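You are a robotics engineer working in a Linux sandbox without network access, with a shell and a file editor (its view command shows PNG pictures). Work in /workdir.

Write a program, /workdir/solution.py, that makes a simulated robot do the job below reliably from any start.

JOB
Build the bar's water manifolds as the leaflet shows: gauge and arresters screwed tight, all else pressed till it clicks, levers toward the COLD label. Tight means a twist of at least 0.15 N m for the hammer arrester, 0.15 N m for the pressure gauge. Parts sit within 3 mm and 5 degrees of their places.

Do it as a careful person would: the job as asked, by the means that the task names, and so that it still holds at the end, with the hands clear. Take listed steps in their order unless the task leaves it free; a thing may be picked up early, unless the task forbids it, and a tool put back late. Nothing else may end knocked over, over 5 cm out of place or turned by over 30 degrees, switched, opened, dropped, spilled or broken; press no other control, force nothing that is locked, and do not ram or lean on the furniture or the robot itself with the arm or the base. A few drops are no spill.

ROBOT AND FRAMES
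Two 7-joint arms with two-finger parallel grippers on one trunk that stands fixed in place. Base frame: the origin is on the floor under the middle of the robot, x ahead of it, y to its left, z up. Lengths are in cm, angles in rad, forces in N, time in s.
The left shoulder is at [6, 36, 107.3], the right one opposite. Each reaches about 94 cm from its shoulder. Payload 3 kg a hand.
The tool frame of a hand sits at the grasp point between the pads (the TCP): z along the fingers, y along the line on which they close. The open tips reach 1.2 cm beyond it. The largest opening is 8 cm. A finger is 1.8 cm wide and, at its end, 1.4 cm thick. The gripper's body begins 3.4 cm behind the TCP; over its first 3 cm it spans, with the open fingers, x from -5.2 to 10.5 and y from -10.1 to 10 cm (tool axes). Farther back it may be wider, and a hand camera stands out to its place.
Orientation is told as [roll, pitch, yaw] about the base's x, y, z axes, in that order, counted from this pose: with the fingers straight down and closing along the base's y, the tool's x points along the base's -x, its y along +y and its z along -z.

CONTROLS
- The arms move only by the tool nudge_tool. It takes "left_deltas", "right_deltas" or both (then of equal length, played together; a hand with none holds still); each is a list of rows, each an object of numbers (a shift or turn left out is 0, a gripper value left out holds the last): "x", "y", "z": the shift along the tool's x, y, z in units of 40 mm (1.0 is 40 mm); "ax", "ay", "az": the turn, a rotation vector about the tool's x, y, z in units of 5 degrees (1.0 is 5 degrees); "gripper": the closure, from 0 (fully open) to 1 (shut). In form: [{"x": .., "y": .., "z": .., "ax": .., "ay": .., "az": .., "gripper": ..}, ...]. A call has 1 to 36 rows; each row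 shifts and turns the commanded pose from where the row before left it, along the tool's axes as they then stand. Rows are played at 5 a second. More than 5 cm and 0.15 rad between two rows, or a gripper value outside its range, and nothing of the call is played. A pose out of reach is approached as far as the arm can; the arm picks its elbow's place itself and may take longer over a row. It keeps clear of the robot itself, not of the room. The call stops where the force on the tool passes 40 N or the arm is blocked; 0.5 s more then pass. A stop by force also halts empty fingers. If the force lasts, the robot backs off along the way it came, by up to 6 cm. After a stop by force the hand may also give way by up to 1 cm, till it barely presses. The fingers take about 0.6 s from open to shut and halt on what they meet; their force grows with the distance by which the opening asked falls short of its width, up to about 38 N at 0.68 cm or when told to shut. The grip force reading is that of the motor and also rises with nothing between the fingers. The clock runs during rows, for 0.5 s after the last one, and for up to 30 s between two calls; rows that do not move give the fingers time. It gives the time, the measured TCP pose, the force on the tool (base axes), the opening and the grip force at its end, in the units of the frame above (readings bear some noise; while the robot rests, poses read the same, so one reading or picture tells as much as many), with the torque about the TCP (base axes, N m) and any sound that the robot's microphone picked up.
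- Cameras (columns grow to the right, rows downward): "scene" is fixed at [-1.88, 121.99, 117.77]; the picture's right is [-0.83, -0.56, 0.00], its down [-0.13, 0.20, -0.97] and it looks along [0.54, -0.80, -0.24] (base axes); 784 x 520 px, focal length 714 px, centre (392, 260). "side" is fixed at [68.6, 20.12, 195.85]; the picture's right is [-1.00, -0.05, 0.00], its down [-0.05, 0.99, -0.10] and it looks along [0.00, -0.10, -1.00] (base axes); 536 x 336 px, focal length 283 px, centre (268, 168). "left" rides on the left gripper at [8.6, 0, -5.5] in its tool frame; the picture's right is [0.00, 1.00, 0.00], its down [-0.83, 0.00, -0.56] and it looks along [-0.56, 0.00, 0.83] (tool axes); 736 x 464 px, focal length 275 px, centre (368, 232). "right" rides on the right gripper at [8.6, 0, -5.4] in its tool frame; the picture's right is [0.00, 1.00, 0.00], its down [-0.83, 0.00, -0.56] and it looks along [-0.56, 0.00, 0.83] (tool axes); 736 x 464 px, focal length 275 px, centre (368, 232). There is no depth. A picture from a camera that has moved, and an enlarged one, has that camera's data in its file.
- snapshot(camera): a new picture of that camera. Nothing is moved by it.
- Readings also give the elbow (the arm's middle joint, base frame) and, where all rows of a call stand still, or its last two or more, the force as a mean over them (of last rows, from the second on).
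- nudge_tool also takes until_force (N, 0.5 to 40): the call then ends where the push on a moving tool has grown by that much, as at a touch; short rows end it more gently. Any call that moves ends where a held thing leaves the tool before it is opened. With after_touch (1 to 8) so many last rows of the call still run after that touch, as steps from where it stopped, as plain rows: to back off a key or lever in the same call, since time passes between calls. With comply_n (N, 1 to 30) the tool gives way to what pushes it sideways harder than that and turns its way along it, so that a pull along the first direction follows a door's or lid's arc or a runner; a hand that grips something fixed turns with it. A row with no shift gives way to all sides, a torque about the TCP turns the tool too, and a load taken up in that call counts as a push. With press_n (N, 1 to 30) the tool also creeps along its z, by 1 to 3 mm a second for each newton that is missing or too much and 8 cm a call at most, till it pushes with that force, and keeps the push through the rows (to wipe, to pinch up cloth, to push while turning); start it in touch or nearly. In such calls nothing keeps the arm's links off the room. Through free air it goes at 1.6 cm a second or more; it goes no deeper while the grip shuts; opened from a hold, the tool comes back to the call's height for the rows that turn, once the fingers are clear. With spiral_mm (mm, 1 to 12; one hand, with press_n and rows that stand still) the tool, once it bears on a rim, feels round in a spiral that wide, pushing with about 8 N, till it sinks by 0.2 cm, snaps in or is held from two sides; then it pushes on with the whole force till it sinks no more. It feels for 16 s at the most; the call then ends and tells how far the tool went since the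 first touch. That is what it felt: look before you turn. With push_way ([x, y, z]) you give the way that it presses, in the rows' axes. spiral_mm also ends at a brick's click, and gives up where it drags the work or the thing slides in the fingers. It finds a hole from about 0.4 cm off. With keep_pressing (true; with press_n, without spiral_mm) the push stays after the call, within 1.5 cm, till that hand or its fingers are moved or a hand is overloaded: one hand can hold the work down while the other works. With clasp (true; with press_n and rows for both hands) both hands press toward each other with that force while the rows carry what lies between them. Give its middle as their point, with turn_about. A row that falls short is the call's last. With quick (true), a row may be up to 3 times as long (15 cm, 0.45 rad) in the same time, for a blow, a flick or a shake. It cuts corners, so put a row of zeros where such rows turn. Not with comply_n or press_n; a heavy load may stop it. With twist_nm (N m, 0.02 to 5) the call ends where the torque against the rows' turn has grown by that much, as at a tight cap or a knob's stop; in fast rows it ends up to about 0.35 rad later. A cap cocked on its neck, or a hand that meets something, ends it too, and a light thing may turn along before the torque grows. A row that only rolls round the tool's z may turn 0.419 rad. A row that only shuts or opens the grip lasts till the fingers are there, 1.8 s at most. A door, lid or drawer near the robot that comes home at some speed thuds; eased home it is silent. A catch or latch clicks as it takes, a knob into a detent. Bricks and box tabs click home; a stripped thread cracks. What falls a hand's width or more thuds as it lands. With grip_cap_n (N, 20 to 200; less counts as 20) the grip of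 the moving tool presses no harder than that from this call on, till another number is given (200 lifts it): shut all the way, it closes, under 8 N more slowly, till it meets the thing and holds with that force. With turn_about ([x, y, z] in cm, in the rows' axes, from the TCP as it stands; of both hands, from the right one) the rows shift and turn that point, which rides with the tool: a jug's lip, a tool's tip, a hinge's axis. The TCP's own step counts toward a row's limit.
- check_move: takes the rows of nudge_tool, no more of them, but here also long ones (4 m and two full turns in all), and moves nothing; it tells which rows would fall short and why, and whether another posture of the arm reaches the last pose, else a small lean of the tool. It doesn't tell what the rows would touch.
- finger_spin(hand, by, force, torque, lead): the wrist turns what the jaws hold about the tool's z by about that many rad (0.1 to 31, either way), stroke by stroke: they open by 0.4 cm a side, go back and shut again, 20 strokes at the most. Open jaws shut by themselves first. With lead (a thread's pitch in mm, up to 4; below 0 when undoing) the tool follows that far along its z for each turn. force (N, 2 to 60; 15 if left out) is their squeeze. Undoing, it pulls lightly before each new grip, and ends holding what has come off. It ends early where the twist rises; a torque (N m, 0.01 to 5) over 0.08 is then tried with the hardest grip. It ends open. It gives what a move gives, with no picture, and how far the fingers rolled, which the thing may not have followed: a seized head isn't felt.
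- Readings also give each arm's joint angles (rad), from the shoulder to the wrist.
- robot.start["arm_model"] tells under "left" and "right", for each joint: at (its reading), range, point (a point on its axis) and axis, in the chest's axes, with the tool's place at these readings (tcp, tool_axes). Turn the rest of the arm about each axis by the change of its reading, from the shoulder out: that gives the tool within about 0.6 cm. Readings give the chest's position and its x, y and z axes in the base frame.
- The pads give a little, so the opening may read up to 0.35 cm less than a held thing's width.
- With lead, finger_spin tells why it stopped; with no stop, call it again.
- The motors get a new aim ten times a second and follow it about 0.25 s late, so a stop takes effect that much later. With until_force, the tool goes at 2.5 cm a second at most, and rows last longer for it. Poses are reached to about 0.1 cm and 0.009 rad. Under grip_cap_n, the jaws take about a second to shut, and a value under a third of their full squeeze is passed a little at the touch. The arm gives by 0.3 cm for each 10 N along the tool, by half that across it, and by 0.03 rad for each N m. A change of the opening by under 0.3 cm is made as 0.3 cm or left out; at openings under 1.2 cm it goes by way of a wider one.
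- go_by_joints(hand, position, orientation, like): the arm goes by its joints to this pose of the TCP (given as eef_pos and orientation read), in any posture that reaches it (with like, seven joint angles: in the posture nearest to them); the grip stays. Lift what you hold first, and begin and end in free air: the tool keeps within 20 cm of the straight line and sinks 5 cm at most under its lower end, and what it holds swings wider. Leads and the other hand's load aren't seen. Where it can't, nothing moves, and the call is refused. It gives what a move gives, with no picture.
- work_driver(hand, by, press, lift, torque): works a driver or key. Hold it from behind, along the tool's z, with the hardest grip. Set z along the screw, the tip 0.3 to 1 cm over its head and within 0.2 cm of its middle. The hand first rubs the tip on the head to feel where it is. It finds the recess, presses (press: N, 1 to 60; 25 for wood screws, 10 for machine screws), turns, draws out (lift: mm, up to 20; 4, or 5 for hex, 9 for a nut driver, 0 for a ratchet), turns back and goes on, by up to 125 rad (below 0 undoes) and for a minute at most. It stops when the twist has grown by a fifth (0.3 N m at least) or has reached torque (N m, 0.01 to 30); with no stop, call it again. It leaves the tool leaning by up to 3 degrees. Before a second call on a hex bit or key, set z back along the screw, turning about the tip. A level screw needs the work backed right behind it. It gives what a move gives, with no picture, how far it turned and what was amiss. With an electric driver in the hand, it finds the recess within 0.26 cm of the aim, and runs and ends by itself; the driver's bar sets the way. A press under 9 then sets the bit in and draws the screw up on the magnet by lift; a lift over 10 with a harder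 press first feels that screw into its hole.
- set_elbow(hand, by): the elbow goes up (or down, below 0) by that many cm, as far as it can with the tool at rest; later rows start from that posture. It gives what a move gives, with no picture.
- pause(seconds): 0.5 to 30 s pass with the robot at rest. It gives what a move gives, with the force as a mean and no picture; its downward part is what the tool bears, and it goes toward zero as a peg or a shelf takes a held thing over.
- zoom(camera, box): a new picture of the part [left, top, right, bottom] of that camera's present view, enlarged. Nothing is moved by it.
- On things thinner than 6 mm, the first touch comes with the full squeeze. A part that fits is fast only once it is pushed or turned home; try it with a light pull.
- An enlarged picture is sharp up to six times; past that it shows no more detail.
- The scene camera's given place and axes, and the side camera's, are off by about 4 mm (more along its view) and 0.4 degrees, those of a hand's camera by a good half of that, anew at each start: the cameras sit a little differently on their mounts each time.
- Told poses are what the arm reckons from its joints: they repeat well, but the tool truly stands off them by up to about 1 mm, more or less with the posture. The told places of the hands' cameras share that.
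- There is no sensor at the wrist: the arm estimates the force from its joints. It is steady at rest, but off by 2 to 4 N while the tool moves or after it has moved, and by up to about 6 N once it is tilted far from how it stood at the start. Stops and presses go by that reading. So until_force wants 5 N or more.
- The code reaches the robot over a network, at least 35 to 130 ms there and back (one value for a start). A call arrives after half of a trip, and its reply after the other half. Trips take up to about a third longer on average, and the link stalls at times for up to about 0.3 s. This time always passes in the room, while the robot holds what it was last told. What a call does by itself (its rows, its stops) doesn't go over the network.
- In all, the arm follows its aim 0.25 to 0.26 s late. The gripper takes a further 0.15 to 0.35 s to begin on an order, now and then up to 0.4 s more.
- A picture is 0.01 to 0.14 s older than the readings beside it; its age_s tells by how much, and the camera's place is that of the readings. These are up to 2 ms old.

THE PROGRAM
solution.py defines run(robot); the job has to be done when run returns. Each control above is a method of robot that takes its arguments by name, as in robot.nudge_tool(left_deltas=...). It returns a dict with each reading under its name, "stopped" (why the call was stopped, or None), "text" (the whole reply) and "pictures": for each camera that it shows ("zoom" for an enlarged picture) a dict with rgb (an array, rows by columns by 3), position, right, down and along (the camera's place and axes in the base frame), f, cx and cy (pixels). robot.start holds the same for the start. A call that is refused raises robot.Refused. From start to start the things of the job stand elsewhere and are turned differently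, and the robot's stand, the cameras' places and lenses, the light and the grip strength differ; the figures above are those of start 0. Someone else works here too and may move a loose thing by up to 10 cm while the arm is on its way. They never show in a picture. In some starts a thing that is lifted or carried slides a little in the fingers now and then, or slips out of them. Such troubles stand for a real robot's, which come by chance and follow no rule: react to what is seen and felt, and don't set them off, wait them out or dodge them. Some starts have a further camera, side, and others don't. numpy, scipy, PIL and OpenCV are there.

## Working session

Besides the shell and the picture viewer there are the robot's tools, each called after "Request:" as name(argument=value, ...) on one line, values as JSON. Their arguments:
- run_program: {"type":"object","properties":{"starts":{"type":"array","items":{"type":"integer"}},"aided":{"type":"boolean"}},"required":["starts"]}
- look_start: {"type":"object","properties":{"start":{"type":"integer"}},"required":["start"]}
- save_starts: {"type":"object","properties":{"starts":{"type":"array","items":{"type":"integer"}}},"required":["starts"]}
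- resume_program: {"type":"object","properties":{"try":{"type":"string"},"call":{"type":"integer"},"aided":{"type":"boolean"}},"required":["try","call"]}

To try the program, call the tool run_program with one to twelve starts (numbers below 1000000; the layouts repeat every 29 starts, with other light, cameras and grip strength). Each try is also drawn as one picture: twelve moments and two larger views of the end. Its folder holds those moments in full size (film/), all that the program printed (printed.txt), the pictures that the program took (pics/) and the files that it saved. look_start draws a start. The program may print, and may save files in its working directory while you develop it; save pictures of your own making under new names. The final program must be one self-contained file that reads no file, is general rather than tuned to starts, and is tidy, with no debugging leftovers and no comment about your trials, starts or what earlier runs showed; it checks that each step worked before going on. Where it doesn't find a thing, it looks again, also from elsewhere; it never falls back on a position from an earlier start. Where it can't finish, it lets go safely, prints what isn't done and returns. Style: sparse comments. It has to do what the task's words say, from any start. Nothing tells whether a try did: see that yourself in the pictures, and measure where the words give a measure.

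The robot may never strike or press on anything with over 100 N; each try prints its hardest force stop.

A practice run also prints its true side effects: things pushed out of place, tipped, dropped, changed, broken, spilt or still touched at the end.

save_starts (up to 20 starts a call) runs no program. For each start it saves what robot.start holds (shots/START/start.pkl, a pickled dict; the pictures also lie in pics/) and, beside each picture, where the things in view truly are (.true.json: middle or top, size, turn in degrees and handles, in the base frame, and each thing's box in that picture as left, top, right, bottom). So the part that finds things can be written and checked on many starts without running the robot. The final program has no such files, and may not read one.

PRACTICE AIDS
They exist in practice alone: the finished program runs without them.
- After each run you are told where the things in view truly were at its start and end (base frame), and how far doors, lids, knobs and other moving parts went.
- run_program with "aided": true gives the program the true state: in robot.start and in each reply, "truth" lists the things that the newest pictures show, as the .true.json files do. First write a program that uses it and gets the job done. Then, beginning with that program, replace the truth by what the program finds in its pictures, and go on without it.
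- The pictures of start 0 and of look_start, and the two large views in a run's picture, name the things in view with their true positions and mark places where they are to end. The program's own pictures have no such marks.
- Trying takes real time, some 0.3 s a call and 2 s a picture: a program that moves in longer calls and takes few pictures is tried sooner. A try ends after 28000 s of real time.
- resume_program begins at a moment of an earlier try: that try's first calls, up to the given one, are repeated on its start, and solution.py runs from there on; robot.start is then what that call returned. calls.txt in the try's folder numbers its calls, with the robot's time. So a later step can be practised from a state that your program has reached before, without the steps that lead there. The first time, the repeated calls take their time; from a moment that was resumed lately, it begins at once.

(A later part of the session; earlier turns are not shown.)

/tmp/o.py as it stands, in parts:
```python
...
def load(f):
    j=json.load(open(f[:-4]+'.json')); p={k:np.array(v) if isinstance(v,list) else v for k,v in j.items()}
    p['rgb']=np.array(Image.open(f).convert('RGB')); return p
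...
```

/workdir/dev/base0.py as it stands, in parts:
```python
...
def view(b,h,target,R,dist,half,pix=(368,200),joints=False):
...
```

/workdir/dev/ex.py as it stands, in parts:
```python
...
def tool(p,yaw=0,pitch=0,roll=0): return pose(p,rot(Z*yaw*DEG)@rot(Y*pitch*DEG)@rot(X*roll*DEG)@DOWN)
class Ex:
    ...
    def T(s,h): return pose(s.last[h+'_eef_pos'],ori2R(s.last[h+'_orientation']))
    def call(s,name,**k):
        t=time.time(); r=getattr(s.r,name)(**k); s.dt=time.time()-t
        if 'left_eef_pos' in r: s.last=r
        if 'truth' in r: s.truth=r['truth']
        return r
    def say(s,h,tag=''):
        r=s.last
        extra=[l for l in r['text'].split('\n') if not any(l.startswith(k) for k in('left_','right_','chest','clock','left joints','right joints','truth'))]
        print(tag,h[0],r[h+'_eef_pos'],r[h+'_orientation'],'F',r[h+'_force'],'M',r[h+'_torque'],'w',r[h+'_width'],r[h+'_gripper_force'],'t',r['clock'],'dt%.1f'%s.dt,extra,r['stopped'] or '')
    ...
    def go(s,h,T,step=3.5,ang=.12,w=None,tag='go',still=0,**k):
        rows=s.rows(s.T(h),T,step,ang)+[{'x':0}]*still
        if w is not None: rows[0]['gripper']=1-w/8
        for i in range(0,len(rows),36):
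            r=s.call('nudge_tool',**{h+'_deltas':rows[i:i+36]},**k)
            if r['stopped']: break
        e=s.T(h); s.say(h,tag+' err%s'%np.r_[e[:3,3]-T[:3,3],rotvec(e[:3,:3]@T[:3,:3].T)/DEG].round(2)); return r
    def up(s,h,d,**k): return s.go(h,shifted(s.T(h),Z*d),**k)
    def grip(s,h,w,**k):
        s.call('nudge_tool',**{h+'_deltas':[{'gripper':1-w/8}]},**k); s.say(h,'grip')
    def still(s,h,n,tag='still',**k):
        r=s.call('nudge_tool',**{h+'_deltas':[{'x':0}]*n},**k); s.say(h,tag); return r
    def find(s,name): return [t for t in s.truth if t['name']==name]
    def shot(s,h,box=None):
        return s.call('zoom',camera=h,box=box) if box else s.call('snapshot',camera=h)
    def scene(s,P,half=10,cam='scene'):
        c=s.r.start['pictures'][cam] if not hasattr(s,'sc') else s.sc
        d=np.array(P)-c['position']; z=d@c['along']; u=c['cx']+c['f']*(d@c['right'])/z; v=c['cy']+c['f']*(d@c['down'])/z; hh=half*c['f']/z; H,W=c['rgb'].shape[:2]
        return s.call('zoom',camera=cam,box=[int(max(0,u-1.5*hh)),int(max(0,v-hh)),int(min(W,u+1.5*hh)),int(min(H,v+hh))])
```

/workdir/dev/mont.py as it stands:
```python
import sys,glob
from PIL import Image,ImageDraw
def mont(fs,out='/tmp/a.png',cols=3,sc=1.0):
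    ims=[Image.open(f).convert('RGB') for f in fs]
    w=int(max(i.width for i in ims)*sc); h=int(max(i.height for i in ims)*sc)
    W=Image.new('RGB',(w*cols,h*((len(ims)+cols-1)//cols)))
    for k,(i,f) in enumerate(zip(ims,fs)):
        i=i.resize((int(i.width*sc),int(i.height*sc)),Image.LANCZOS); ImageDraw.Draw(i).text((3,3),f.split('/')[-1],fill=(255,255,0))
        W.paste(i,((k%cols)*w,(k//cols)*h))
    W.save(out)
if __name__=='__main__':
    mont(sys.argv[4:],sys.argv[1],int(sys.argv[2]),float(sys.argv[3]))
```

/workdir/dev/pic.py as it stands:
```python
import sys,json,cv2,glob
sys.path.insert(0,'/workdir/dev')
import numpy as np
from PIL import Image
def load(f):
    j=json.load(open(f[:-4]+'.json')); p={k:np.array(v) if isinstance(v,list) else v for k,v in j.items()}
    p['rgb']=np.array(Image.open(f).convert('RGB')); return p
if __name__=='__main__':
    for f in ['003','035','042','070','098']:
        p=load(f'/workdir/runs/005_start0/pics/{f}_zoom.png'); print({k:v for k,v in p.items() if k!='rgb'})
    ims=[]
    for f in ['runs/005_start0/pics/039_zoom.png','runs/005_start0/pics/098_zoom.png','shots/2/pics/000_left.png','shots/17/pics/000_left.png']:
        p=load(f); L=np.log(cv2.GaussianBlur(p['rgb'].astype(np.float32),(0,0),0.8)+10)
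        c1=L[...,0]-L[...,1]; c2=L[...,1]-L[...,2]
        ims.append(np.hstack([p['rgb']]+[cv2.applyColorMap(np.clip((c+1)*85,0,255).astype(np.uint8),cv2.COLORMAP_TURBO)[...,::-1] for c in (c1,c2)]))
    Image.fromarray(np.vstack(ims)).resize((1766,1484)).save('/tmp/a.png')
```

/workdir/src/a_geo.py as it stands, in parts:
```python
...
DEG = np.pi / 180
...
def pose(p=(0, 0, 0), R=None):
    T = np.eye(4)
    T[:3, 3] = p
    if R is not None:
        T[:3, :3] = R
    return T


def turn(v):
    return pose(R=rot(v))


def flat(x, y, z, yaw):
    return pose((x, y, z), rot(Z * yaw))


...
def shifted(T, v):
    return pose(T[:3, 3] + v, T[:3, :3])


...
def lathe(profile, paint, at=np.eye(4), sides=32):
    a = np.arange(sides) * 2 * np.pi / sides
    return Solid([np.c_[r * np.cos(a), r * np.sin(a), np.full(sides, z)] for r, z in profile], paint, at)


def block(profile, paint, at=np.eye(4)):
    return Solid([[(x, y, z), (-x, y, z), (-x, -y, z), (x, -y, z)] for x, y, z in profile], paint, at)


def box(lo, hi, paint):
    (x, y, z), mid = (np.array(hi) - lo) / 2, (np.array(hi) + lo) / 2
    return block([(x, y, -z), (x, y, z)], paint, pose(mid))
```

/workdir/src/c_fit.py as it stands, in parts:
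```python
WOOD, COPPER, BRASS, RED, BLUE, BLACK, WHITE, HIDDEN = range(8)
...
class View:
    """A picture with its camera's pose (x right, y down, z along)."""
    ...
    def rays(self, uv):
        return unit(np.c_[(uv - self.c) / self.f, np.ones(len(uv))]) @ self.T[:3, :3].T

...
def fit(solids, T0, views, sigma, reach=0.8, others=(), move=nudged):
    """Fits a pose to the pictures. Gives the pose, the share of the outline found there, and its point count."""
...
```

View /workdir/start0/pics/000_scene.png

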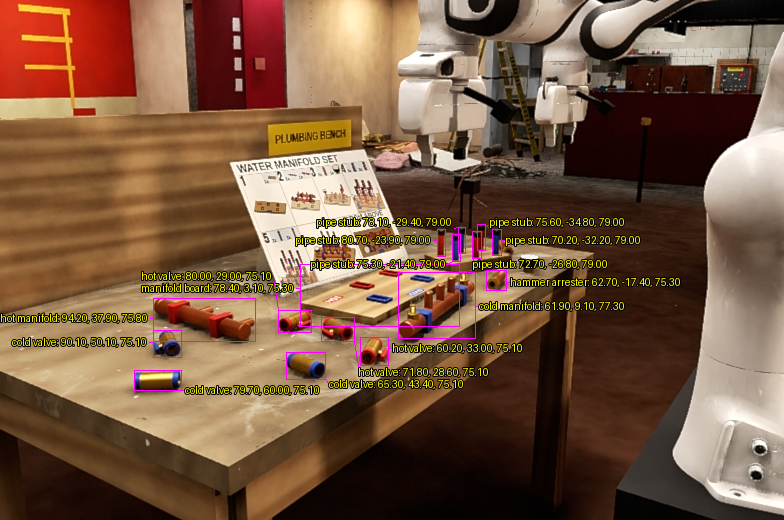

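```bash
cd /workdir; ls runs/008_start12 runs/008_start12/pics; cat runs/008_start12/printed.txt | cut -c1-330 | head -60; cat runs/007_start12/calls.txt | cut -c1-150 | head -70; python -c "
import json;print(json.dumps(json.load(open('shots/12/pics/000_scene.true.json')))[:3500])"
```

```text
runs/008_start12:
calls.txt
film
film.png
pics
printed.txt
solution.py

runs/008_start12/pics:
063_right.json
063_right.png
065_zoom.json
065_zoom.png
070_right.json
070_right.png
072_right.json
072_right.png
075_right.json
075_right.png
077_zoom.json
077_zoom.png
078_right.json
078_right.png
080_right.json
080_right.png
084_right.json
084_right.png
091_right.json
091_right.png
095_right.json
095_right.png
096_zoom.json
096_zoom.png
098_right.json
098_right.png
099_zoom.json
099_zoom.png
102_right.json
102_right.png
103_zoom.json
103_zoom.png
105_right.json
105_right.png
106_zoom.json
106_zoom.png
108_right.json
108_right.png
109_zoom.json
109_zoom.png
112_right.json
112_right.png
113_zoom.json
113_zoom.png
115_right.json
115_right.png
116_zoom.json
116_zoom.png
go err[ 0.    0.09  0.02  0.11 -0.23 -0.17] l [45.0, 45.09, 105.02] [0.002, -0.004, -0.003] F [-1.4, 1.0, -0.3] M [-0.06, -0.31, 0.12] w 3.99 0.1 t 57.9 dt2.3 [] 
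go err[-0.08  0.03  0.04 -0.02 -0.05  0.29] r [62.27, -32.11, 95.34] [-0.001, 0.0, 1.122] F [-0.4, 0.7, 0.2] M [-0.06, -0.1, 0.03] w 4.51 0.0 t 60.4 dt1.8 [] 
go err[-0.   -0.07  0.01 -0.2   0.1  -0.34] r [62.35, -32.21, 90.31] [0.0, 0.737, 1.111] F [1.3, -1.3, 1.5] M [0.17, 0.02, 0.06] w 4.51 0.2 t 62.6 dt1.3 [] 
go err[ 0.55  0.24  1.27  0.2  -5.54 -0.48] r [62.9, -31.9, 80.57] [-0.11, 0.684, 1.037] F [-2.4, -3.6, 32.5] M [0.11, -3.1, -0.18] w 4.51 0.1 t 64.0 dt1.0 [] 
go err[ 0.77  0.23  4.98  0.14 -8.25 -0.91] r [63.12, -31.91, 80.28] [-0.162, 0.66, 0.997] F [0.7, -2.1, 1.6] M [0.16, 0.07, 0.03] w 4.51 0.1 t 65.0 dt0.9 ['stops so far: 1, the hardest at 52 N', 'stopped in row 2 (right hand): the force on the tool passed its limit at 52 N (the readings are from after the stop); the commanded p
grip r [63.07, -31.91, 80.42] [-0.138, 0.667, 1.011] F [-0.1, -1.1, 4.9] M [0.05, -0.48, 0.03] w 0.0 34.5 t 66.8 dt1.9 ['stops so far: 1, the hardest at 52 N'] 
go err[-0.03 -0.02 -0.07  0.11  0.72  0.04] r [63.04, -31.93, 84.35] [-0.123, 0.672, 1.021] F [1.5, -2.3, 1.0] M [0.19, 0.02, -0.1] w 0.0 33.8 t 68.2 dt1.5 ['stops so far: 1, the hardest at 52 N'] 
go err[-0.03  0.11  0.    0.02  0.04  0.08] r [63.01, -31.82, 96.35] [-0.122, 0.672, 1.023] F [1.2, -1.7, 1.3] M [0.14, 0.0, -0.03] w 0.0 33.8 t 69.5 dt1.3 ['stops so far: 1, the hardest at 52 N'] 
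go err[-0.03 -0.09 -0.03 -0.25  0.43  0.08] r [51.97, -20.09, 90.47] [0.0, -0.829, 0.525] F [0.5, 1.5, -2.1] M [-0.08, -0.11, -0.11] w 0.0 34.1 t 73.5 dt2.2 ['stops so far: 1, the hardest at 52 N'] 
go err[ 0.11  0.    0.01  0.04 -0.59  0.18] r [52.11, -20.0, 81.51] [-0.007, -0.847, 0.532] F [-0.5, 1.9, -1.6] M [-0.23, -0.08, -0.12] w 0.0 34.1 t 74.7 dt0.7 ['stops so far: 1, the hardest at 52 N'] 
go err[-0.05  0.01  0.01 -0.12  0.05  0.11] r [51.95, -19.99, 80.01] [-0.002, -0.836, 0.527] F [0.8, 1.0, -1.2] M [-0.07, -0.07, -0.05] w 0.0 33.8 t 77.6 dt1.6 ['stops so far: 1, the hardest at 52 N'] 
grip r [51.95, -19.98, 80.0] [-0.002, -0.834, 0.527] F [0.6, 0.8, -1.2] M [-0.07, -0.07, -0.02] w 4.55 0.0 t 79.1 dt0.8 ['stops so far: 1, the hardest at 52 N'] 
go err[ 0.03 -0.03 -0.03 -0.01 -0.14  0.03] r [48.77, -21.86, 83.33] [-0.004, -0.836, 0.529] F [0.5, 1.7, -3.3] M [-0.18, -0.14, -0.25] w 4.55 0.1 t 80.8 dt0.9 ['stops so far: 1, the hardest at 52 N'] 
go err[-0.03  0.02 -0.07 -0.02  0.26  0.01] r [48.74, -21.84, 93.26] [-0.001, -0.832, 0.527] F [0.9, -0.3, -2.7] M [-0.06, -0.08, -0.02] w 4.55 0.1 t 81.9 dt1.0 ['stops so far: 1, the hardest at 52 N'] 
[{'name': 'hammer arrester', 'centre': [61.3, -34.3, 75.3], 'size': [2.6, 2.8, 8.2], 'yaw': 64.0, 'tilt': 90, 'foot_top_z': [74.0, 76.6]}]
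go err[-0.06 -0.05 -0.03  0.17 -0.   -0.17] r [61.24, -34.35, 92.57] [0.003, 0.0, -0.003] F [-0.4, -0.1, -0.4] M [0.02, 0.02, 0.04] w 4.55 0.0 t 84.8 dt1.8 ['stops so far: 1, the hardest at 52 N'] 
go err[ 0.13 -0.02  0.07  0.29 -0.12 -0.17] r [61.43, -34.32, 84.67] [0.005, -0.002, -0.003] F [0.5, -0.7, -0.3] M [0.16, 0.11, 0.13] w 4.55 0.1 t 86.0 dt0.8 ['stops so far: 1, the hardest at 52 N'] 
go err[-0.11 -0.05  0.03 -0.17 -0.23  0.29] r [61.19, -34.35, 80.63] [-0.003, -0.004, 0.005] F [0.1, 0.6, -0.3] M [-0.15, 0.07, 0.04] w 4.55 0.1 t 87.5 dt1.3 ['stops so far: 1, the hardest at 52 N'] 
grip r [61.18, -34.35, 80.62] [-0.003, -0.004, 0.005] F [0.3, 0.5, -0.7] M [-0.17, 0.1, 0.04] w 0.0 33.2 t 89.2 dt0.9 ['stops so far: 1, the hardest at 52 N'] 
go err[ 0.05  0.04  0.03 -0.23  0.34 -0.11] r [61.23, -34.31, 92.65] [-0.007, 0.002, 0.003] F [-0.8, 0.4, -1.0] M [-0.15, -0.06, -0.01] w 0.0 32.9 t 90.6 dt0.8 ['stops so far: 1, the hardest at 52 N'] 
{'name': 'cold manifold', 'centre': [59.2, -2.3, 79.1], 'size': [30.0, 3.6, 6.6], 'yaw': -90.0, 'tilt': 0, 'foot_top_z': [75.8, 82.4]}
go err[ 0.02  0.04 -0.07  0.   -0.17  0.  ] r [59.27, -14.49, 91.23] [0.0, -0.003, 0.0] F [-0.4, 0.2, -0.4] M [-0.07, 0.05, -0.01] w 0.0 32.7 t 92.4 dt1.0 ['stops so far: 1, the hardest at 52 N'] 
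go err[-0.05 -0.03  0.06 -0.    0.29  0.11] r [59.2, -14.56, 88.86] [0.0, 0.005, 0.002] F [-1.0, 0.3, 0.3] M [0.02, -0.01, 0.13] w 0.0 33.2 t 93.6 dt1.0 ['stops so far: 1, the hardest at 52 N'] 
go err[ 0.07  0.02 -0.01  0.17 -0.23  0.06] r [59.32, -14.51, 86.89] [0.003, -0.004, 0.001] F [-0.4, 1.0, -0.1] M [-0.03, 0.16, 0.04] w 0.0 33.3 t 97.1 dt1.9 ['stops so far: 1, the hardest at 52 N'] 
spiral r [59.22, -14.22, 82.89] [0.0, -0.004, -0.002] F [-4.8, -3.3, 8.3] M [-0.19, -0.11, 0.03] w 0.0 33.5 t 116.7 dt19.3 ['the right tool went since the first touch: [-0.1, 0.32, 0.0]', 'stops so far: 1, the hardest at 52 N'] 
spin r [59.16, -14.24, 82.92] [0.001, -0.004, 0.0] F [-1.2, 1.4, -0.9] M [-0.11, -0.12, 0.01] w 0.0 33.0 t 118.9 dt2.2 ['stops so far: 1, the hardest at 52 N', 'fingers rolled: 0.0', 'strokes: 0', 'stopped: the jaws are shut, and hold nothing'] the jaws are shut, and hold nothing
[{'name': 'hammer arrester', 'centre': [61.3, -34.3, 75.3], 'size': [2.6, 2.8, 8.2], 'yaw': 64.0, 'tilt': 90, 'foot_top_z': [74.0, 76.6]}]
spin r [59.16, -14.24, 82.92] [0.001, -0.004, 0.0] F [-1.1, 1.4, -1.1] M [-0.11, -0.11, 0.01] w 0.0 33.5 t 121.1 dt1.9 ['stops so far: 1, the hardest at 52 N', 'fingers rolled: 0.0', 'strokes: 0', 'stopped: the jaws are shut, and hold nothing'] the jaws are shut, and hold nothing
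[{'name': 'hammer arrester', 'centre': [61.3, -34.3, 75.3], 'size': [2.6, 2.8, 8.2], 'yaw': 64.0, 'tilt': 90, 'foot_top_z': [74.0, 76.6]}]
spin r [59.16, -14.24, 82.92] [0.001, -0.004, 0.0] F [-1.0, 1.3, -0.9] M [-0.1, -0.1, 0.03] w 0.0 33.3 t 123.3 dt1.8 ['stops so far: 1, the hardest at 52 N', 'fingers rolled: 0.0', 'strokes: 0', 'stopped: the jaws are shut, and hold nothing'] the jaws are shut, and hold nothing
[{'name': 'hammer arrester', 'centre': [61.3, -34.3, 75.3], 'size': [2.6, 2.8, 8.2], 'yaw': 64.0, 'tilt': 90, 'foot_top_z': [74.0, 76.6]}]
spin r [59.16, -14.24, 82.92] [0.001, -0.004, 0.0] F [-1.0, 1.3, -1.2] M [-0.11, -0.11, 0.01] w 0.0 33.0 t 125.5 dt1.7 ['stops so far: 1, the hardest at 52 N', 'fingers rolled: 0.0', 'strokes: 0', 'stopped: the jaws are shut, and hold nothing'] the jaws are shut, and hold nothing
[{'name': 'hammer arrester', 'centre': [61.3, -34.3, 75.3], 'size': [2.6, 2.8, 8.2], 'yaw': 64.0, 'tilt': 90, 'foot_top_z': [74.0, 76.6]}]
go err[-0.02 -0.07  0.01  0.    0.    0.  ] r [59.14, -14.31, 94.93] [0.001, -0.004, 0.0] F [0.5, 0.8, 0.3] M [0.0, 0.17, 0.02] w 0.0 33.6 t 127.1 dt0.9 ['stops so far: 1, the hardest at 52 N'] 
1 2.6 s nudge_tool
2 3.4 s nudge_tool
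3 4.1 s nudge_tool
4 4.9 s nudge_tool
5 5.7 s nudge_tool
6 6.4 s nudge_tool
7 7.2 s nudge_tool
8 8.0 s nudge_tool
9 10.3 s nudge_tool
10 10.4 s snapshot
11 11.8 s nudge_tool
12 13.4 s nudge_tool
13 14.9 s pause
14 16.1 s nudge_tool
15 17.5 s nudge_tool
16 19.0 s pause
17 19.1 s snapshot
18 20.5 s nudge_tool
19 21.6 s nudge_tool
20 21.7 s snapshot
21 21.8 s zoom
22 25.4 s nudge_tool
23 25.4 s snapshot
24 28.0 s nudge_tool
25 30.6 s nudge_tool
26 33.1 s nudge_tool
27 35.7 s nudge_tool
28 35.8 s snapshot
29 35.8 s zoom
30 36.6 s nudge_tool
31 38.0 s nudge_tool
32 39.4 s nudge_tool
33 40.7 s nudge_tool
34 42.1 s nudge_tool
35 43.5 s nudge_tool
36 44.9 s nudge_tool
37 44.9 s snapshot
38 46.1 s nudge_tool
39 47.3 s nudge_tool
40 48.4 s nudge_tool
41 49.6 s nudge_tool
42 49.7 s snapshot
43 49.7 s zoom
44 51.4 s nudge_tool
45 52.7 s nudge_tool
46 54.3 s nudge_tool
{"time_s": 0.0, "things": [{"name": "manifold board", "centre": [69.0, -2.3, 75.3], "size": [36.0, 17.0, 2.5], "yaw": -89.0, "tilt": 0, "foot_top_z": [74.0, 76.5], "box": [322, 239, 449, 310]}, {"name": "hot manifold", "centre": [83.0, 9.2, 75.8], "size": [23.5, 3.6, 6.6], "yaw": -90.0, "tilt": 90, "foot_top_z": [74.0, 77.6], "box": [269, 252, 337, 303]}, {"name": "hot valve", "centre": [72.5, 24.7, 75.1], "size": [2.5, 3.8, 6.1], "yaw": -18.0, "tilt": 90, "foot_top_z": [73.4, 76.8], "box": [311, 303, 345, 327]}, {"name": "pipe stub", "centre": [78.0, -25.4, 79.0], "size": [1.8, 1.8, 8.4], "yaw": -83.0, "tilt": 0, "foot_top_z": [74.8, 83.2], "box": [382, 202, 389, 229]}, {"name": "hot valve", "centre": [61.3, 25.7, 75.1], "size": [2.5, 3.8, 6.1], "yaw": -55.0, "tilt": 90, "foot_top_z": [73.4, 76.8], "box": [365, 317, 403, 335]}, {"name": "pipe stub", "centre": [72.9, -32.2, 79.0], "size": [1.8, 1.8, 8.4], "yaw": -83.0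, "tilt": 0, "foot_top_z": [74.8, 83.2], "box": [410, 198, 418, 224]}, {"name": "hot valve", "centre": [85.4, 38.9, 75.1], "size": [2.5, 3.8, 6.1], "yaw": 36.0, "tilt": 90, "foot_top_z": [73.4, 76.8], "box": [208, 322, 233, 350]}, {"name": "pipe stub", "centre": [79.6, -37.3, 79.0], "size": [1.8, 1.8, 8.4], "yaw": -83.0, "tilt": 0, "foot_top_z": [74.8, 83.2], "box": [391, 191, 398, 216]}, {"name": "hammer arrester", "centre": [61.3, -34.3, 75.3], "size": [2.6, 2.8, 8.2], "yaw": 64.0, "tilt": 90, "foot_top_z": [74.0, 76.6], "box": [447, 223, 475, 239]}, {"name": "cold manifold", "centre": [52.8, 2.3, 77.3], "size": [30.0, 3.6, 6.6], "yaw": -92.0, "tilt": 0, "foot_top_z": [74.0, 80.6], "box": [432, 245, 486, 315]}, {"name": "cold valve", "centre": [47.6, 21.0, 75.1], "size": [2.5, 3.8, 6.1], "yaw": -91.0, "tilt": 90, "foot_top_z": [73.4, 76.8], "box": [447, 316, 485, 336]}, {"name": "pipe stub", "centre": [72.1, -26.2, 79.0], "size": [1.8, 1.8, 8.4], "yaw": -83.0, "tilt": 0, "foot_top_z": [74.8, 83.2], "box": [406, 204, 414, 230]}, {"name": "cold valve", "centre": [62.3, 47.6, 75.1], "size": [2.5, 3.8, 6.1], "yaw": -131.0, "tilt": 90, "foot_top_z": [73.4, 76.8], "box": [308, 366, 345, 400]}, {"name": "pipe stub", "centre": [78.8, -31.4, 79.0], "size": [1.8, 1.8, 8.4], "yaw": -83.0, "tilt": 0, "foot_top_z": [74.8, 83.2], "box": [386, 197, 394, 222]}, {"name": "cold valve", "centre": [57.5, 33.1, 75.1], "size": [2.5, 3.8, 6.1], "yaw": -86.0, "tilt": 90, "foot_top_z": [73.4, 76.8], "box": [370, 337, 410, 357]}, {"name": "pipe stub", "centre": [73.6, -38.1, 79.0], "size": [1.8, 1.8, 8.4], "yaw": -83.0, "tilt": 0, "foot_top_z": [74.8, 83.2], "box": [414, 192, 421, 218]}]}
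```

```bash
cd /workdir; ls runs/004_start0/pics | grep png | tr '\n' ' '; echo; ls runs/003_start0/pics | grep png | tr '\n' ' '; python dev/mont.py /tmp/a.png 4 0.5 $(ls runs/003_start0/pics/*.png | head -16)
```

```text
000_left.png 000_right.png 000_scene.png 000_side.png 002_left.png 003_zoom.png 
000_left.png 000_right.png 000_scene.png 000_side.png 001_zoom.png 002_zoom.png 003_zoom.png 004_zoom.png 005_zoom.png 006_zoom.png 007_zoom.png 008_zoom.png 009_zoom.png 
```

View /tmp/a.png

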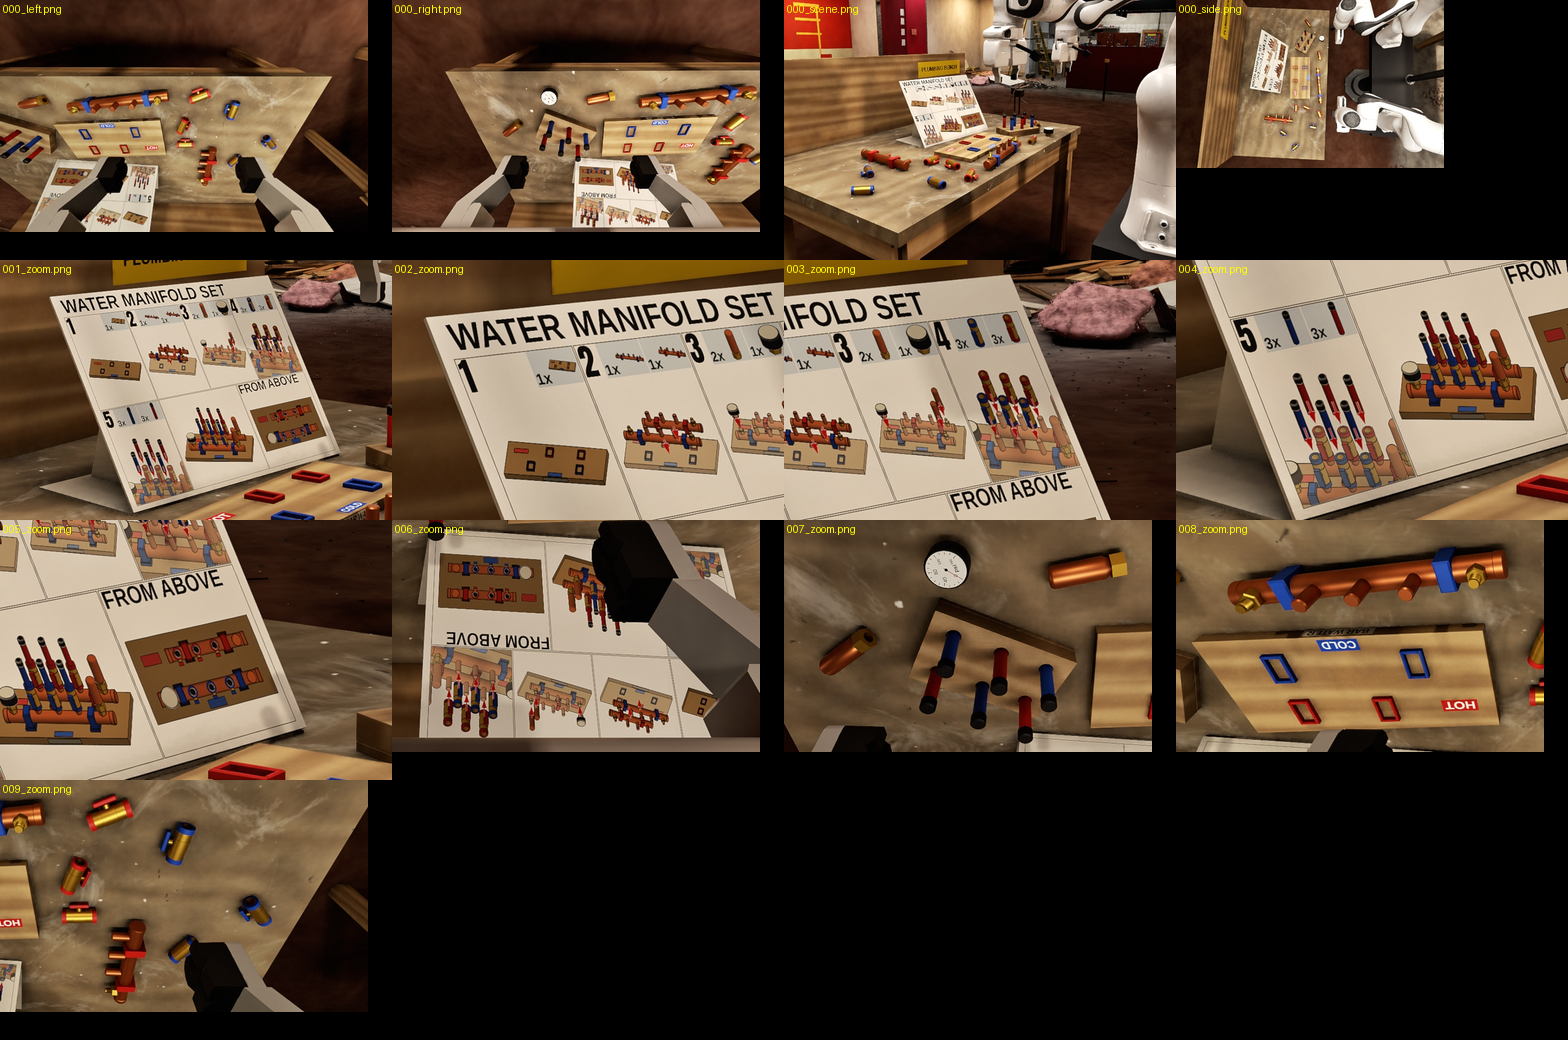

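```bash
cd /workdir; ls shots/12/pics; python dev/mont.py /tmp/a.png 2 1 shots/12/pics/000_left.png shots/12/pics/000_right.png runs/008_start12/pics/084_right.png runs/008_start12/pics/091_right.png; python -c "
import json,glob
for f in glob.glob('shots/12/pics/*.true.json'):
    print(f,[(t['name'],t['centre'],t['yaw']) for t in json.load(open(f))['things'] if 'stub' not in t['name'] and 'valve' not in t['name']])"
```

```text
000_left.json
000_left.png
000_left.true.json
000_right.json
000_right.png
000_right.true.json
000_scene.json
000_scene.png
000_scene.true.json
000_side.json
000_side.png
000_side.true.json
shots/12/pics/000_side.true.json [('manifold board', [69.0, -2.3, 75.3], -89.0), ('hot manifold', [83.0, 9.2, 75.8], -90.0), ('hammer arrester', [61.3, -34.3, 75.3], 64.0), ('cold manifold', [52.8, 2.3, 77.3], -92.0)]
shots/12/pics/000_scene.true.json [('manifold board', [69.0, -2.3, 75.3], -89.0), ('hot manifold', [83.0, 9.2, 75.8], -90.0), ('hammer arrester', [61.3, -34.3, 75.3], 64.0), ('cold manifold', [52.8, 2.3, 77.3], -92.0)]
shots/12/pics/000_right.true.json [('manifold board', [69.0, -2.3, 75.3], -89.0), ('hot manifold', [83.0, 9.2, 75.8], -90.0), ('hammer arrester', [61.3, -34.3, 75.3], 64.0), ('cold manifold', [52.8, 2.3, 77.3], -92.0)]
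shots/12/pics/000_left.true.json [('manifold board', [69.0, -2.3, 75.3], -89.0), ('hot manifold', [83.0, 9.2, 75.8], -90.0), ('hammer arrester', [61.3, -34.3, 75.3], 64.0), ('cold manifold', [52.8, 2.3, 77.3], -92.0)]
```

View /tmp/a.png

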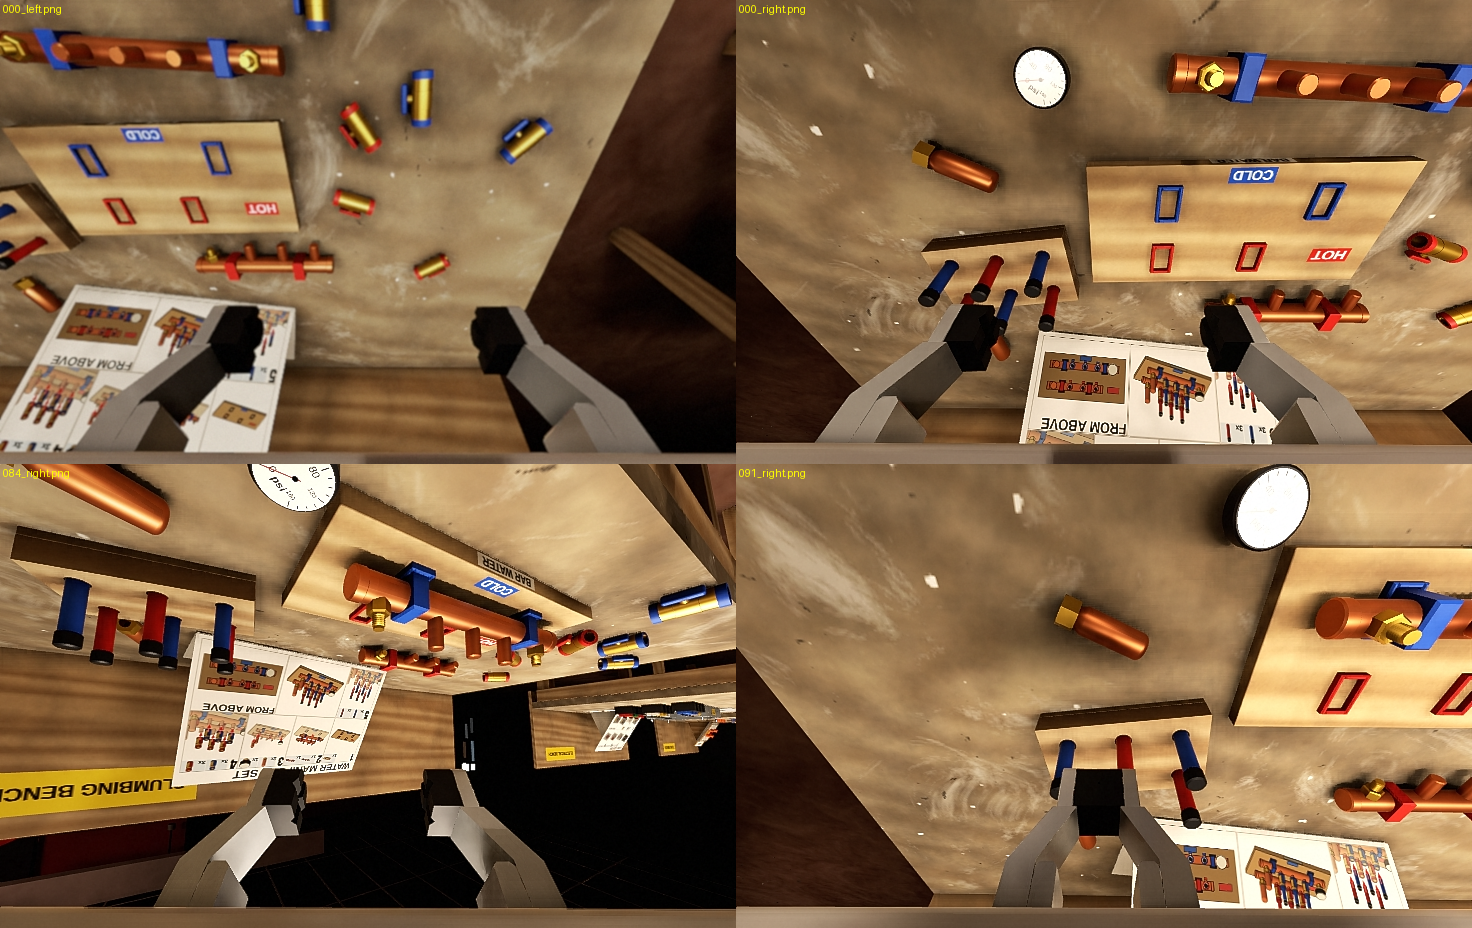

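```bash
cd /workdir; cat > solution.py <<'E'
exec(open('/workdir/dev/ex.py').read())
import pickle
def run(robot):
    e=Ex(robot); e.sc=pickle.load(open('/workdir/shots/12/start.pkl','rb'))['pictures']['scene']; h='right'
    e.go('left',tool([45,45,105]))
    e.go(h,tool([52,-26,92]),w=6); e.shot(h,[200,0,540,230]); print([(t['name'],t['centre']) for t in e.truth])
    g=e.find('pressure gauge')[0]; print(g)
    G=tool(g['centre'][:2]+[74+3.1],0)
    e.go(h,shifted(G,Z*8)); e.go(h,shifted(G,Z*3)); e.go(h,G,step=1); e.grip(h,0); e.up(h,14); e.shot(h)
    N=np.array([59.25,-2.33+12.2,75.8])
    e.go(h,tool(N+Z*(5.9+3.1+5))); e.go(h,tool(N+Z*(5.9+3.1+.5)),step=1); e.shot(h); e.scene(N+Z*7,5)
    e.go(h,tool(N+Z*(4.5+3.1)),step=.15,until_force=5); e.shot(h); e.scene(N+Z*7,5)
    e.still(h,5,'press',press_n=6); e.scene(N+Z*7,5); print(e.find('pressure gauge'))
    for i in range(4):
        e.call('finger_spin',hand=h,by=8,force=25,torque=0.25,lead=1.75); e.say(h,'spin'); e.scene(N+Z*7,5); print(e.find('pressure gauge'))
    e.up(h,12)
    # arrester
    u=np.array([np.cos(64*DEG),np.sin(64*DEG),0]); P=np.array([61.3,-34.3,75.6])
    G=tool(P,64); e.go(h,shifted(G,Z*22),w=4.5); e.go(h,shifted(G,Z*4)); e.go(h,G,step=1); e.grip(h,0); e.up(h,10)
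    G=tool([54,-44,75.6],90); e.go(h,shifted(G,Z*10)); e.go(h,shifted(G,Z*1)); e.go(h,shifted(G,-Z*.3),step=.2,until_force=5); e.grip(h,4.5); e.up(h,10); e.shot(h,[200,0,540,230]); print(e.find('hammer arrester'))
    P=np.array([54,-44+2.4,75.5]); G=tool(P,90,42)
    e.go(h,shifted(G,Z*10)); e.go(h,shifted(G,Z*3)); e.shot(h); e.go(h,G,step=1)
    e.grip(h,0); e.up(h,4,step=1);e.up(h,12); e.shot(h)
    Q=np.array([54,-36,74+6.5]); D=tool(Q,0,-48)
    e.go(h,shifted(D,Z*10)); e.go(h,shifted(D,Z*1)); e.shot(h); e.go(h,shifted(D,-Z*.5),step=.15,until_force=5); e.scene(Q,8); e.shot(h); print(e.find('hammer arrester'))
    e.grip(h,4.5); e.shot(h); e.go(h,e.T(h)@pose([0,0,-5]),step=1); e.up(h,10); e.scene(Q,8)
    a=e.find('hammer arrester'); print(a); a=min(a,key=lambda t:np.linalg.norm(np.array(t['centre'])-Q))
    G=tool(a['centre'][:2]+[74+6.6],0)
    e.go(h,shifted(G,Z*12)); e.go(h,shifted(G,Z*4)); e.go(h,G,step=1); e.grip(h,0); e.up(h,12); e.shot(h)
    N=np.array([59.25,-2.33-12.2,75.8])
    e.go(h,tool(N+Z*(5.9+6.6+3))); e.go(h,tool(N+Z*(5.9+6.6+.5)),step=1); e.shot(h); e.scene(N+Z*8,6)
    e.go(h,tool(N+Z*(4.5+6.6)),step=.15,until_force=5); e.shot(h); e.scene(N+Z*8,6)
    for i in range(3):
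        e.call('finger_spin',hand=h,by=16,force=25,torque=0.25,lead=1.75); e.say(h,'spin'); e.scene(N+Z*8,6); print(e.find('hammer arrester'))
    e.up(h,12)
E
```

```text
(no output)
```

Request:
resume_program(try="runs/007_start12", call=46, aided=true)

```text
start 12: the program crashed; ended at 61 s after 3 calls; force stops 0; side effects: none; picture: runs/009_start12/film.png
truly, at the start (base frame, cm): manifold board middle [69.0, -2.3, 75.3], turned -89.0 degrees; hot manifold middle [83.0, 9.2, 75.8], turned -90.0 degrees; hot valve middle [72.5, 24.7, 75.1], turned -18.0 degrees; pipe stub middle [78.0, -25.4, 79.0], turned -83.0 degrees; hot valve middle [61.3, 25.7, 75.1], turned -55.0 degrees; pipe stub middle [72.9, -32.2, 79.0], turned -83.0 degrees; hot valve middle [85.4, 38.9, 75.1], turned 36.0 degrees; pipe stub middle [79.6, -37.3, 79.0], turned -83.0 degrees; hammer arrester middle [61.3, -34.3, 75.3], turned 64.0 degrees; cold manifold middle [52.8, 2.3, 77.3], turned -92.0 degrees; cold valve middle [47.6, 21.0, 75.1], turned -91.0 degrees; pipe stub middle [72.1, -26.2, 79.0], turned -83.0 degrees; cold valve middle [62.3, 47.6, 75.1], turned -131.0 degrees; pipe stub middle [78.8, -31.4, 79.0], turned -83.0 degrees; cold valve middle [57.5, 33.1, 75.1], turned -86.0 degrees; pipe stub middle [73.6, -38.1, 79.0], turned -83.0 degrees
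truly, at the end (base frame, cm): manifold board middle [63.2, -2.3, 75.3], turned -90.0 degrees; hot manifold middle [83.0, 9.2, 75.8], turned -90.0 degrees; hot valve middle [72.5, 24.7, 75.1], turned -18.0 degrees; pipe stub middle [78.0, -25.4, 79.0], turned -83.0 degrees; hot valve middle [61.3, 25.7, 75.1], turned -55.0 degrees; pipe stub middle [72.9, -32.2, 79.0], turned -83.0 degrees; hot valve middle [85.4, 38.9, 75.1], turned 36.0 degrees; pipe stub middle [79.6, -37.3, 79.0], turned -83.0 degrees; hammer arrester middle [61.3, -34.3, 75.3], turned 64.0 degrees; cold manifold middle [59.2, -2.3, 79.1], turned -90.0 degrees; cold valve middle [47.6, 21.0, 75.1], turned -92.0 degrees; pipe stub middle [72.1, -26.2, 79.0], turned -83.0 degrees; cold valve middle [62.3, 47.6, 75.1], turned -131.0 degrees; pipe stub middle [78.8, -31.4, 79.0], turned -83.0 degrees; cold valve middle [57.5, 33.1, 75.1], turned -86.0 degrees; pipe stub middle [73.6, -38.1, 79.0], turned -83.0 degrees
go err[ 0.    0.09  0.02  0.11 -0.23 -0.17] l [45.0, 45.09, 105.02] [0.002, -0.004, -0.003] F [-1.4, 1.0, -0.3] M [-0.06, -0.31, 0.12] w 3.99 0.1 t 57.9 dt1.6 [] 
go err[-0.12 -0.12  0.01  0.    0.    0.  ] r [51.88, -26.12, 92.01] [0.0, 0.0, 0.0] F [-0.7, 0.4, -0.5] M [0.14, -0.31, 0.12] w 5.98 0.1 t 61.0 dt1.5 [] 
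[('manifold board', [63.2, -2.3, 75.3]), ('hot manifold', [83.0, 9.2, 75.8]), ('hot valve', [72.5, 24.7, 75.1]), ('pipe stub', [78.0, -25.4, 79.0]), ('hot valve', [61.3, 25.7, 75.1]), ('pipe stub', [72.9, -32.2, 79.0]), ('hot valve', [85.4, 38.9, 75.1]), ('pipe stub', [79.6, -37.3, 79.0]), ('hammer arrester', [61.3, -34.3, 75.3]), ('cold manifold', [59.2, -2.3, 79.1]), ('cold valve', [47.6, 21.0, 75.1]), ('pipe stub', [72.1, -26.2, 79.0]), ('cold valve', [62.3, 47.6, 75.1]), ('pipe stub', [78.8, -31.4, 79.0]), ('cold valve', [57.5, 33.1, 75.1]), ('pipe stub', [73.6, -38.1, 79.0])]
Traceback (most recent call last):
  File "solution.py", line 7, in run
    g=e.find('pressure gauge')[0]; print(g)
      ~~~~~~~~~~~~~~~~~~~~~~~~^^^
IndexError: list index out of range
```

```bash
cd /workdir; cat > src/d_parts.py <<'E'
ALONG_X, ALONG_Y = turn(Y * np.pi / 2), turn(-X * np.pi / 2)


def valve_solids(paint):
    return [lathe([(1.24, -1), (1.24, 1)], BRASS), lathe([(1.2, -2.25), (1.2, 2.25)], BRASS),
            lathe([(1.26, 2.25), (1.26, 3.05)], paint), lathe([(1.26, -3.05), (1.26, -2.25)], paint),
            lathe([(0.46, 1), (0.46, 1.8)], BRASS, ALONG_Y, 16),
            block([(0.4, 1.6, 1.8), (0.5, 1.7, 1.95), (0.5, 1.7, 2.35), (0.4, 1.6, 2.5)], paint, ALONG_Y),
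            lathe([(0.85, -3.055), (0.85, 3.055)], HIDDEN, sides=16)]


def manifold_solids(paint, start, clamps, nipples):
    pipe, end = pose(Z * 2.15) @ ALONG_X, 15.13
    solids = [lathe([(1.42, start + 0.5), (1.42, end - 0.5)], COPPER, pipe),
              lathe([(1.27, start), (1.52, start + 0.25), (1.52, start + 1.2)], COPPER, pipe),
              lathe([(1.52, end - 1.2), (1.52, end - 0.25), (1.27, end)], COPPER, pipe)]
    solids += [block([(0.9, 1.8, 0), (0.9, 1.8, 3.65), (0.7, 1.6, 3.85)], paint, pose(X * x)) for x in clamps]
    solids += [lathe([(0.79, 2.15), (0.79, 6.45), (0.67, 6.6)], COPPER, pose(X * x)) for x in OUTLETS]
    for x in nipples:
        solids += [lathe([(1.1, 3.3), (1.1, 4.41), (0.95, 4.56)], BRASS, flat(x, 0, 0, np.pi / 2), 6),
                   lathe([(0.6, 4.56), (0.6, 5.5), (0.48, 5.9)], BRASS, pose(X * x), 16)]
    return solids


def board_solids():
    solids = [box((-18, -8.5, 0), (18, 8.5, 1.8), WOOD), box((-2.5, -8.15, 1.8), (2.5, -6.35, 1.83), BLUE),
              box((-15.5, 2.9, 1.8), (-10.5, 5.1, 1.83), RED)]
    for paint, x, y in SOCKETS:
        for s in (-1, 1):
            for a, b, at in ((0.2, 2.26, (x + s * 1.16, y, 0)), (1.36, 0.2, (x, y + s * 2.06, 0))):
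                solids.append(block([(a, b, 1.8), (a, b, 2.38), (a - 0.12, b - 0.12, 2.5)], paint, pose(at)))
    return solids


def stub_solids(paint):
    return [lathe([(0.78, 0), (0.78, 7.1)], paint), lathe([(0.9, 7.1), (0.9, 8.2), (0.7, 8.4)], BLACK)]


OUTLETS = (-5.5, 0, 5.5)
SOCKETS = (BLUE, -8.8, -4), (BLUE, 8.8, -4), (RED, -2.75, 4), (RED, 8.8, 4)
NUT = lathe([(1.385, 0), (1.385, 1.5)], BRASS, sides=6)
SOLIDS = {
    "board": board_solids(),
    "rack": [box((-9, -5.5, 0), (9, 5.5, 3), WOOD)],
    "cold manifold": manifold_solids(BLUE, -15.13, (-8.8, 8.8), (-12.2, 12.2)),
    "hot manifold": manifold_solids(RED, -8.57, (-2.75, 8.8), (12.2,)),
    "cold valve": valve_solids(BLUE),
    "hot valve": valve_solids(RED),
    "cold stub": stub_solids(BLUE),
    "hot stub": stub_solids(RED),
    "arrester": [NUT, lathe([(1.0, 1.5), (1.3, 2.3), (1.3, 7.6), (1.15, 8.0), (0.8, 8.2)], COPPER),
                 lathe([(0.7, -0.005), (0.7, 1)], HIDDEN, sides=16)],
    "gauge": [lathe([(1.3, 0), (1.3, 1.5)], HIDDEN, sides=16),
              lathe([(2.1, 1.5), (2.3, 1.7), (2.3, 3.52), (2.15, 3.72)], BLACK), lathe([(2.05, 3.6), (2.05, 3.74)], WHITE)],
}
E
cat >> dev/ex.py <<'E'
exec(open('/workdir/src/c_fit.py').read()); exec(open('/workdir/src/d_parts.py').read())
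def camT(p):
    R=np.c_[p['right'],p['down'],p['along']]; u,_,vt=np.linalg.svd(R); return pose(p['position'],u@vt)
def _view(s,h,box=None):
    r=s.shot(h,box); p=r['pictures']['zoom' if box else h]; return View(p,camT(p))
def _meas(s,h,name,T0,sig,reach=2.0,box=None):
    v=s.view(h,box); T,q,n=fit(SOLIDS[name],T0,[v],sig,reach)
    print('  fit',name,T[:3,3].round(2),Rotation.from_matrix(T[:3,:3]).as_euler('xyz',degrees=True).round(1),round(q,2),n); return T
Ex.view=_view; Ex.meas=_meas
E
python - <<'E'
exec(open('/workdir/dev/ex.py').read())
import sys; sys.path.insert(0,'dev')
from pic import load
p=load('shots/12/pics/000_right.png'); v=View(p,camT(p))
r=v.rays(np.array([[305.,77]]))[0]; P=v.T[:3,3]+r*(77.7-v.T[2,3])/r[2]; print(P)
print(fit(SOLIDS['gauge'],pose([P[0],P[1],74]),[v],[1,1,.001,.001,.001,.001]))
E
```

```text
[ 52.39688345 -23.83705638  77.7       ]
(array([[ 9.99999999e-01, -1.19789090e-06, -4.06845236e-05,
         5.25694266e+01],
       [ 1.20030404e-06,  9.99999998e-01,  5.93136679e-05,
        -2.39168475e+01],
       [ 4.06844525e-05, -5.93137167e-05,  9.99999997e-01,
         7.40000002e+01],
       [ 0.00000000e+00,  0.00000000e+00,  0.00000000e+00,
         1.00000000e+00]]), 0.9282679767137316, 60)
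```

```bash
cd /workdir; python - <<'E'
s=open('solution.py').read()
a=s.index("    e.go(h,tool([52,-26,92])"); b=s.index("    e.go(h,shifted(G,Z*8))")
s=s[:a]+"""    FL=[1,1,.001,.001,.001,.001]
    e.go(h,tool([52.5,-24,92]),w=6.5); g=e.meas(h,'gauge',pose([52.5,-23.9,74]),FL)
    e.go(h,tool([52.5,-24,92],-90)); g2=e.meas(h,'gauge',g,FL)
    e.go(h,tool([52.5,-24,92],90)); g3=e.meas(h,'gauge',g,FL)
    G=tool((g2[:3,3]+g3[:3,3])/2+Z*3.1,0)
"""+s[b:]
s=s.replace("; print(e.find('pressure gauge'))","")
open('solution.py','w').write(s)
E
```

```text
(no output)
```

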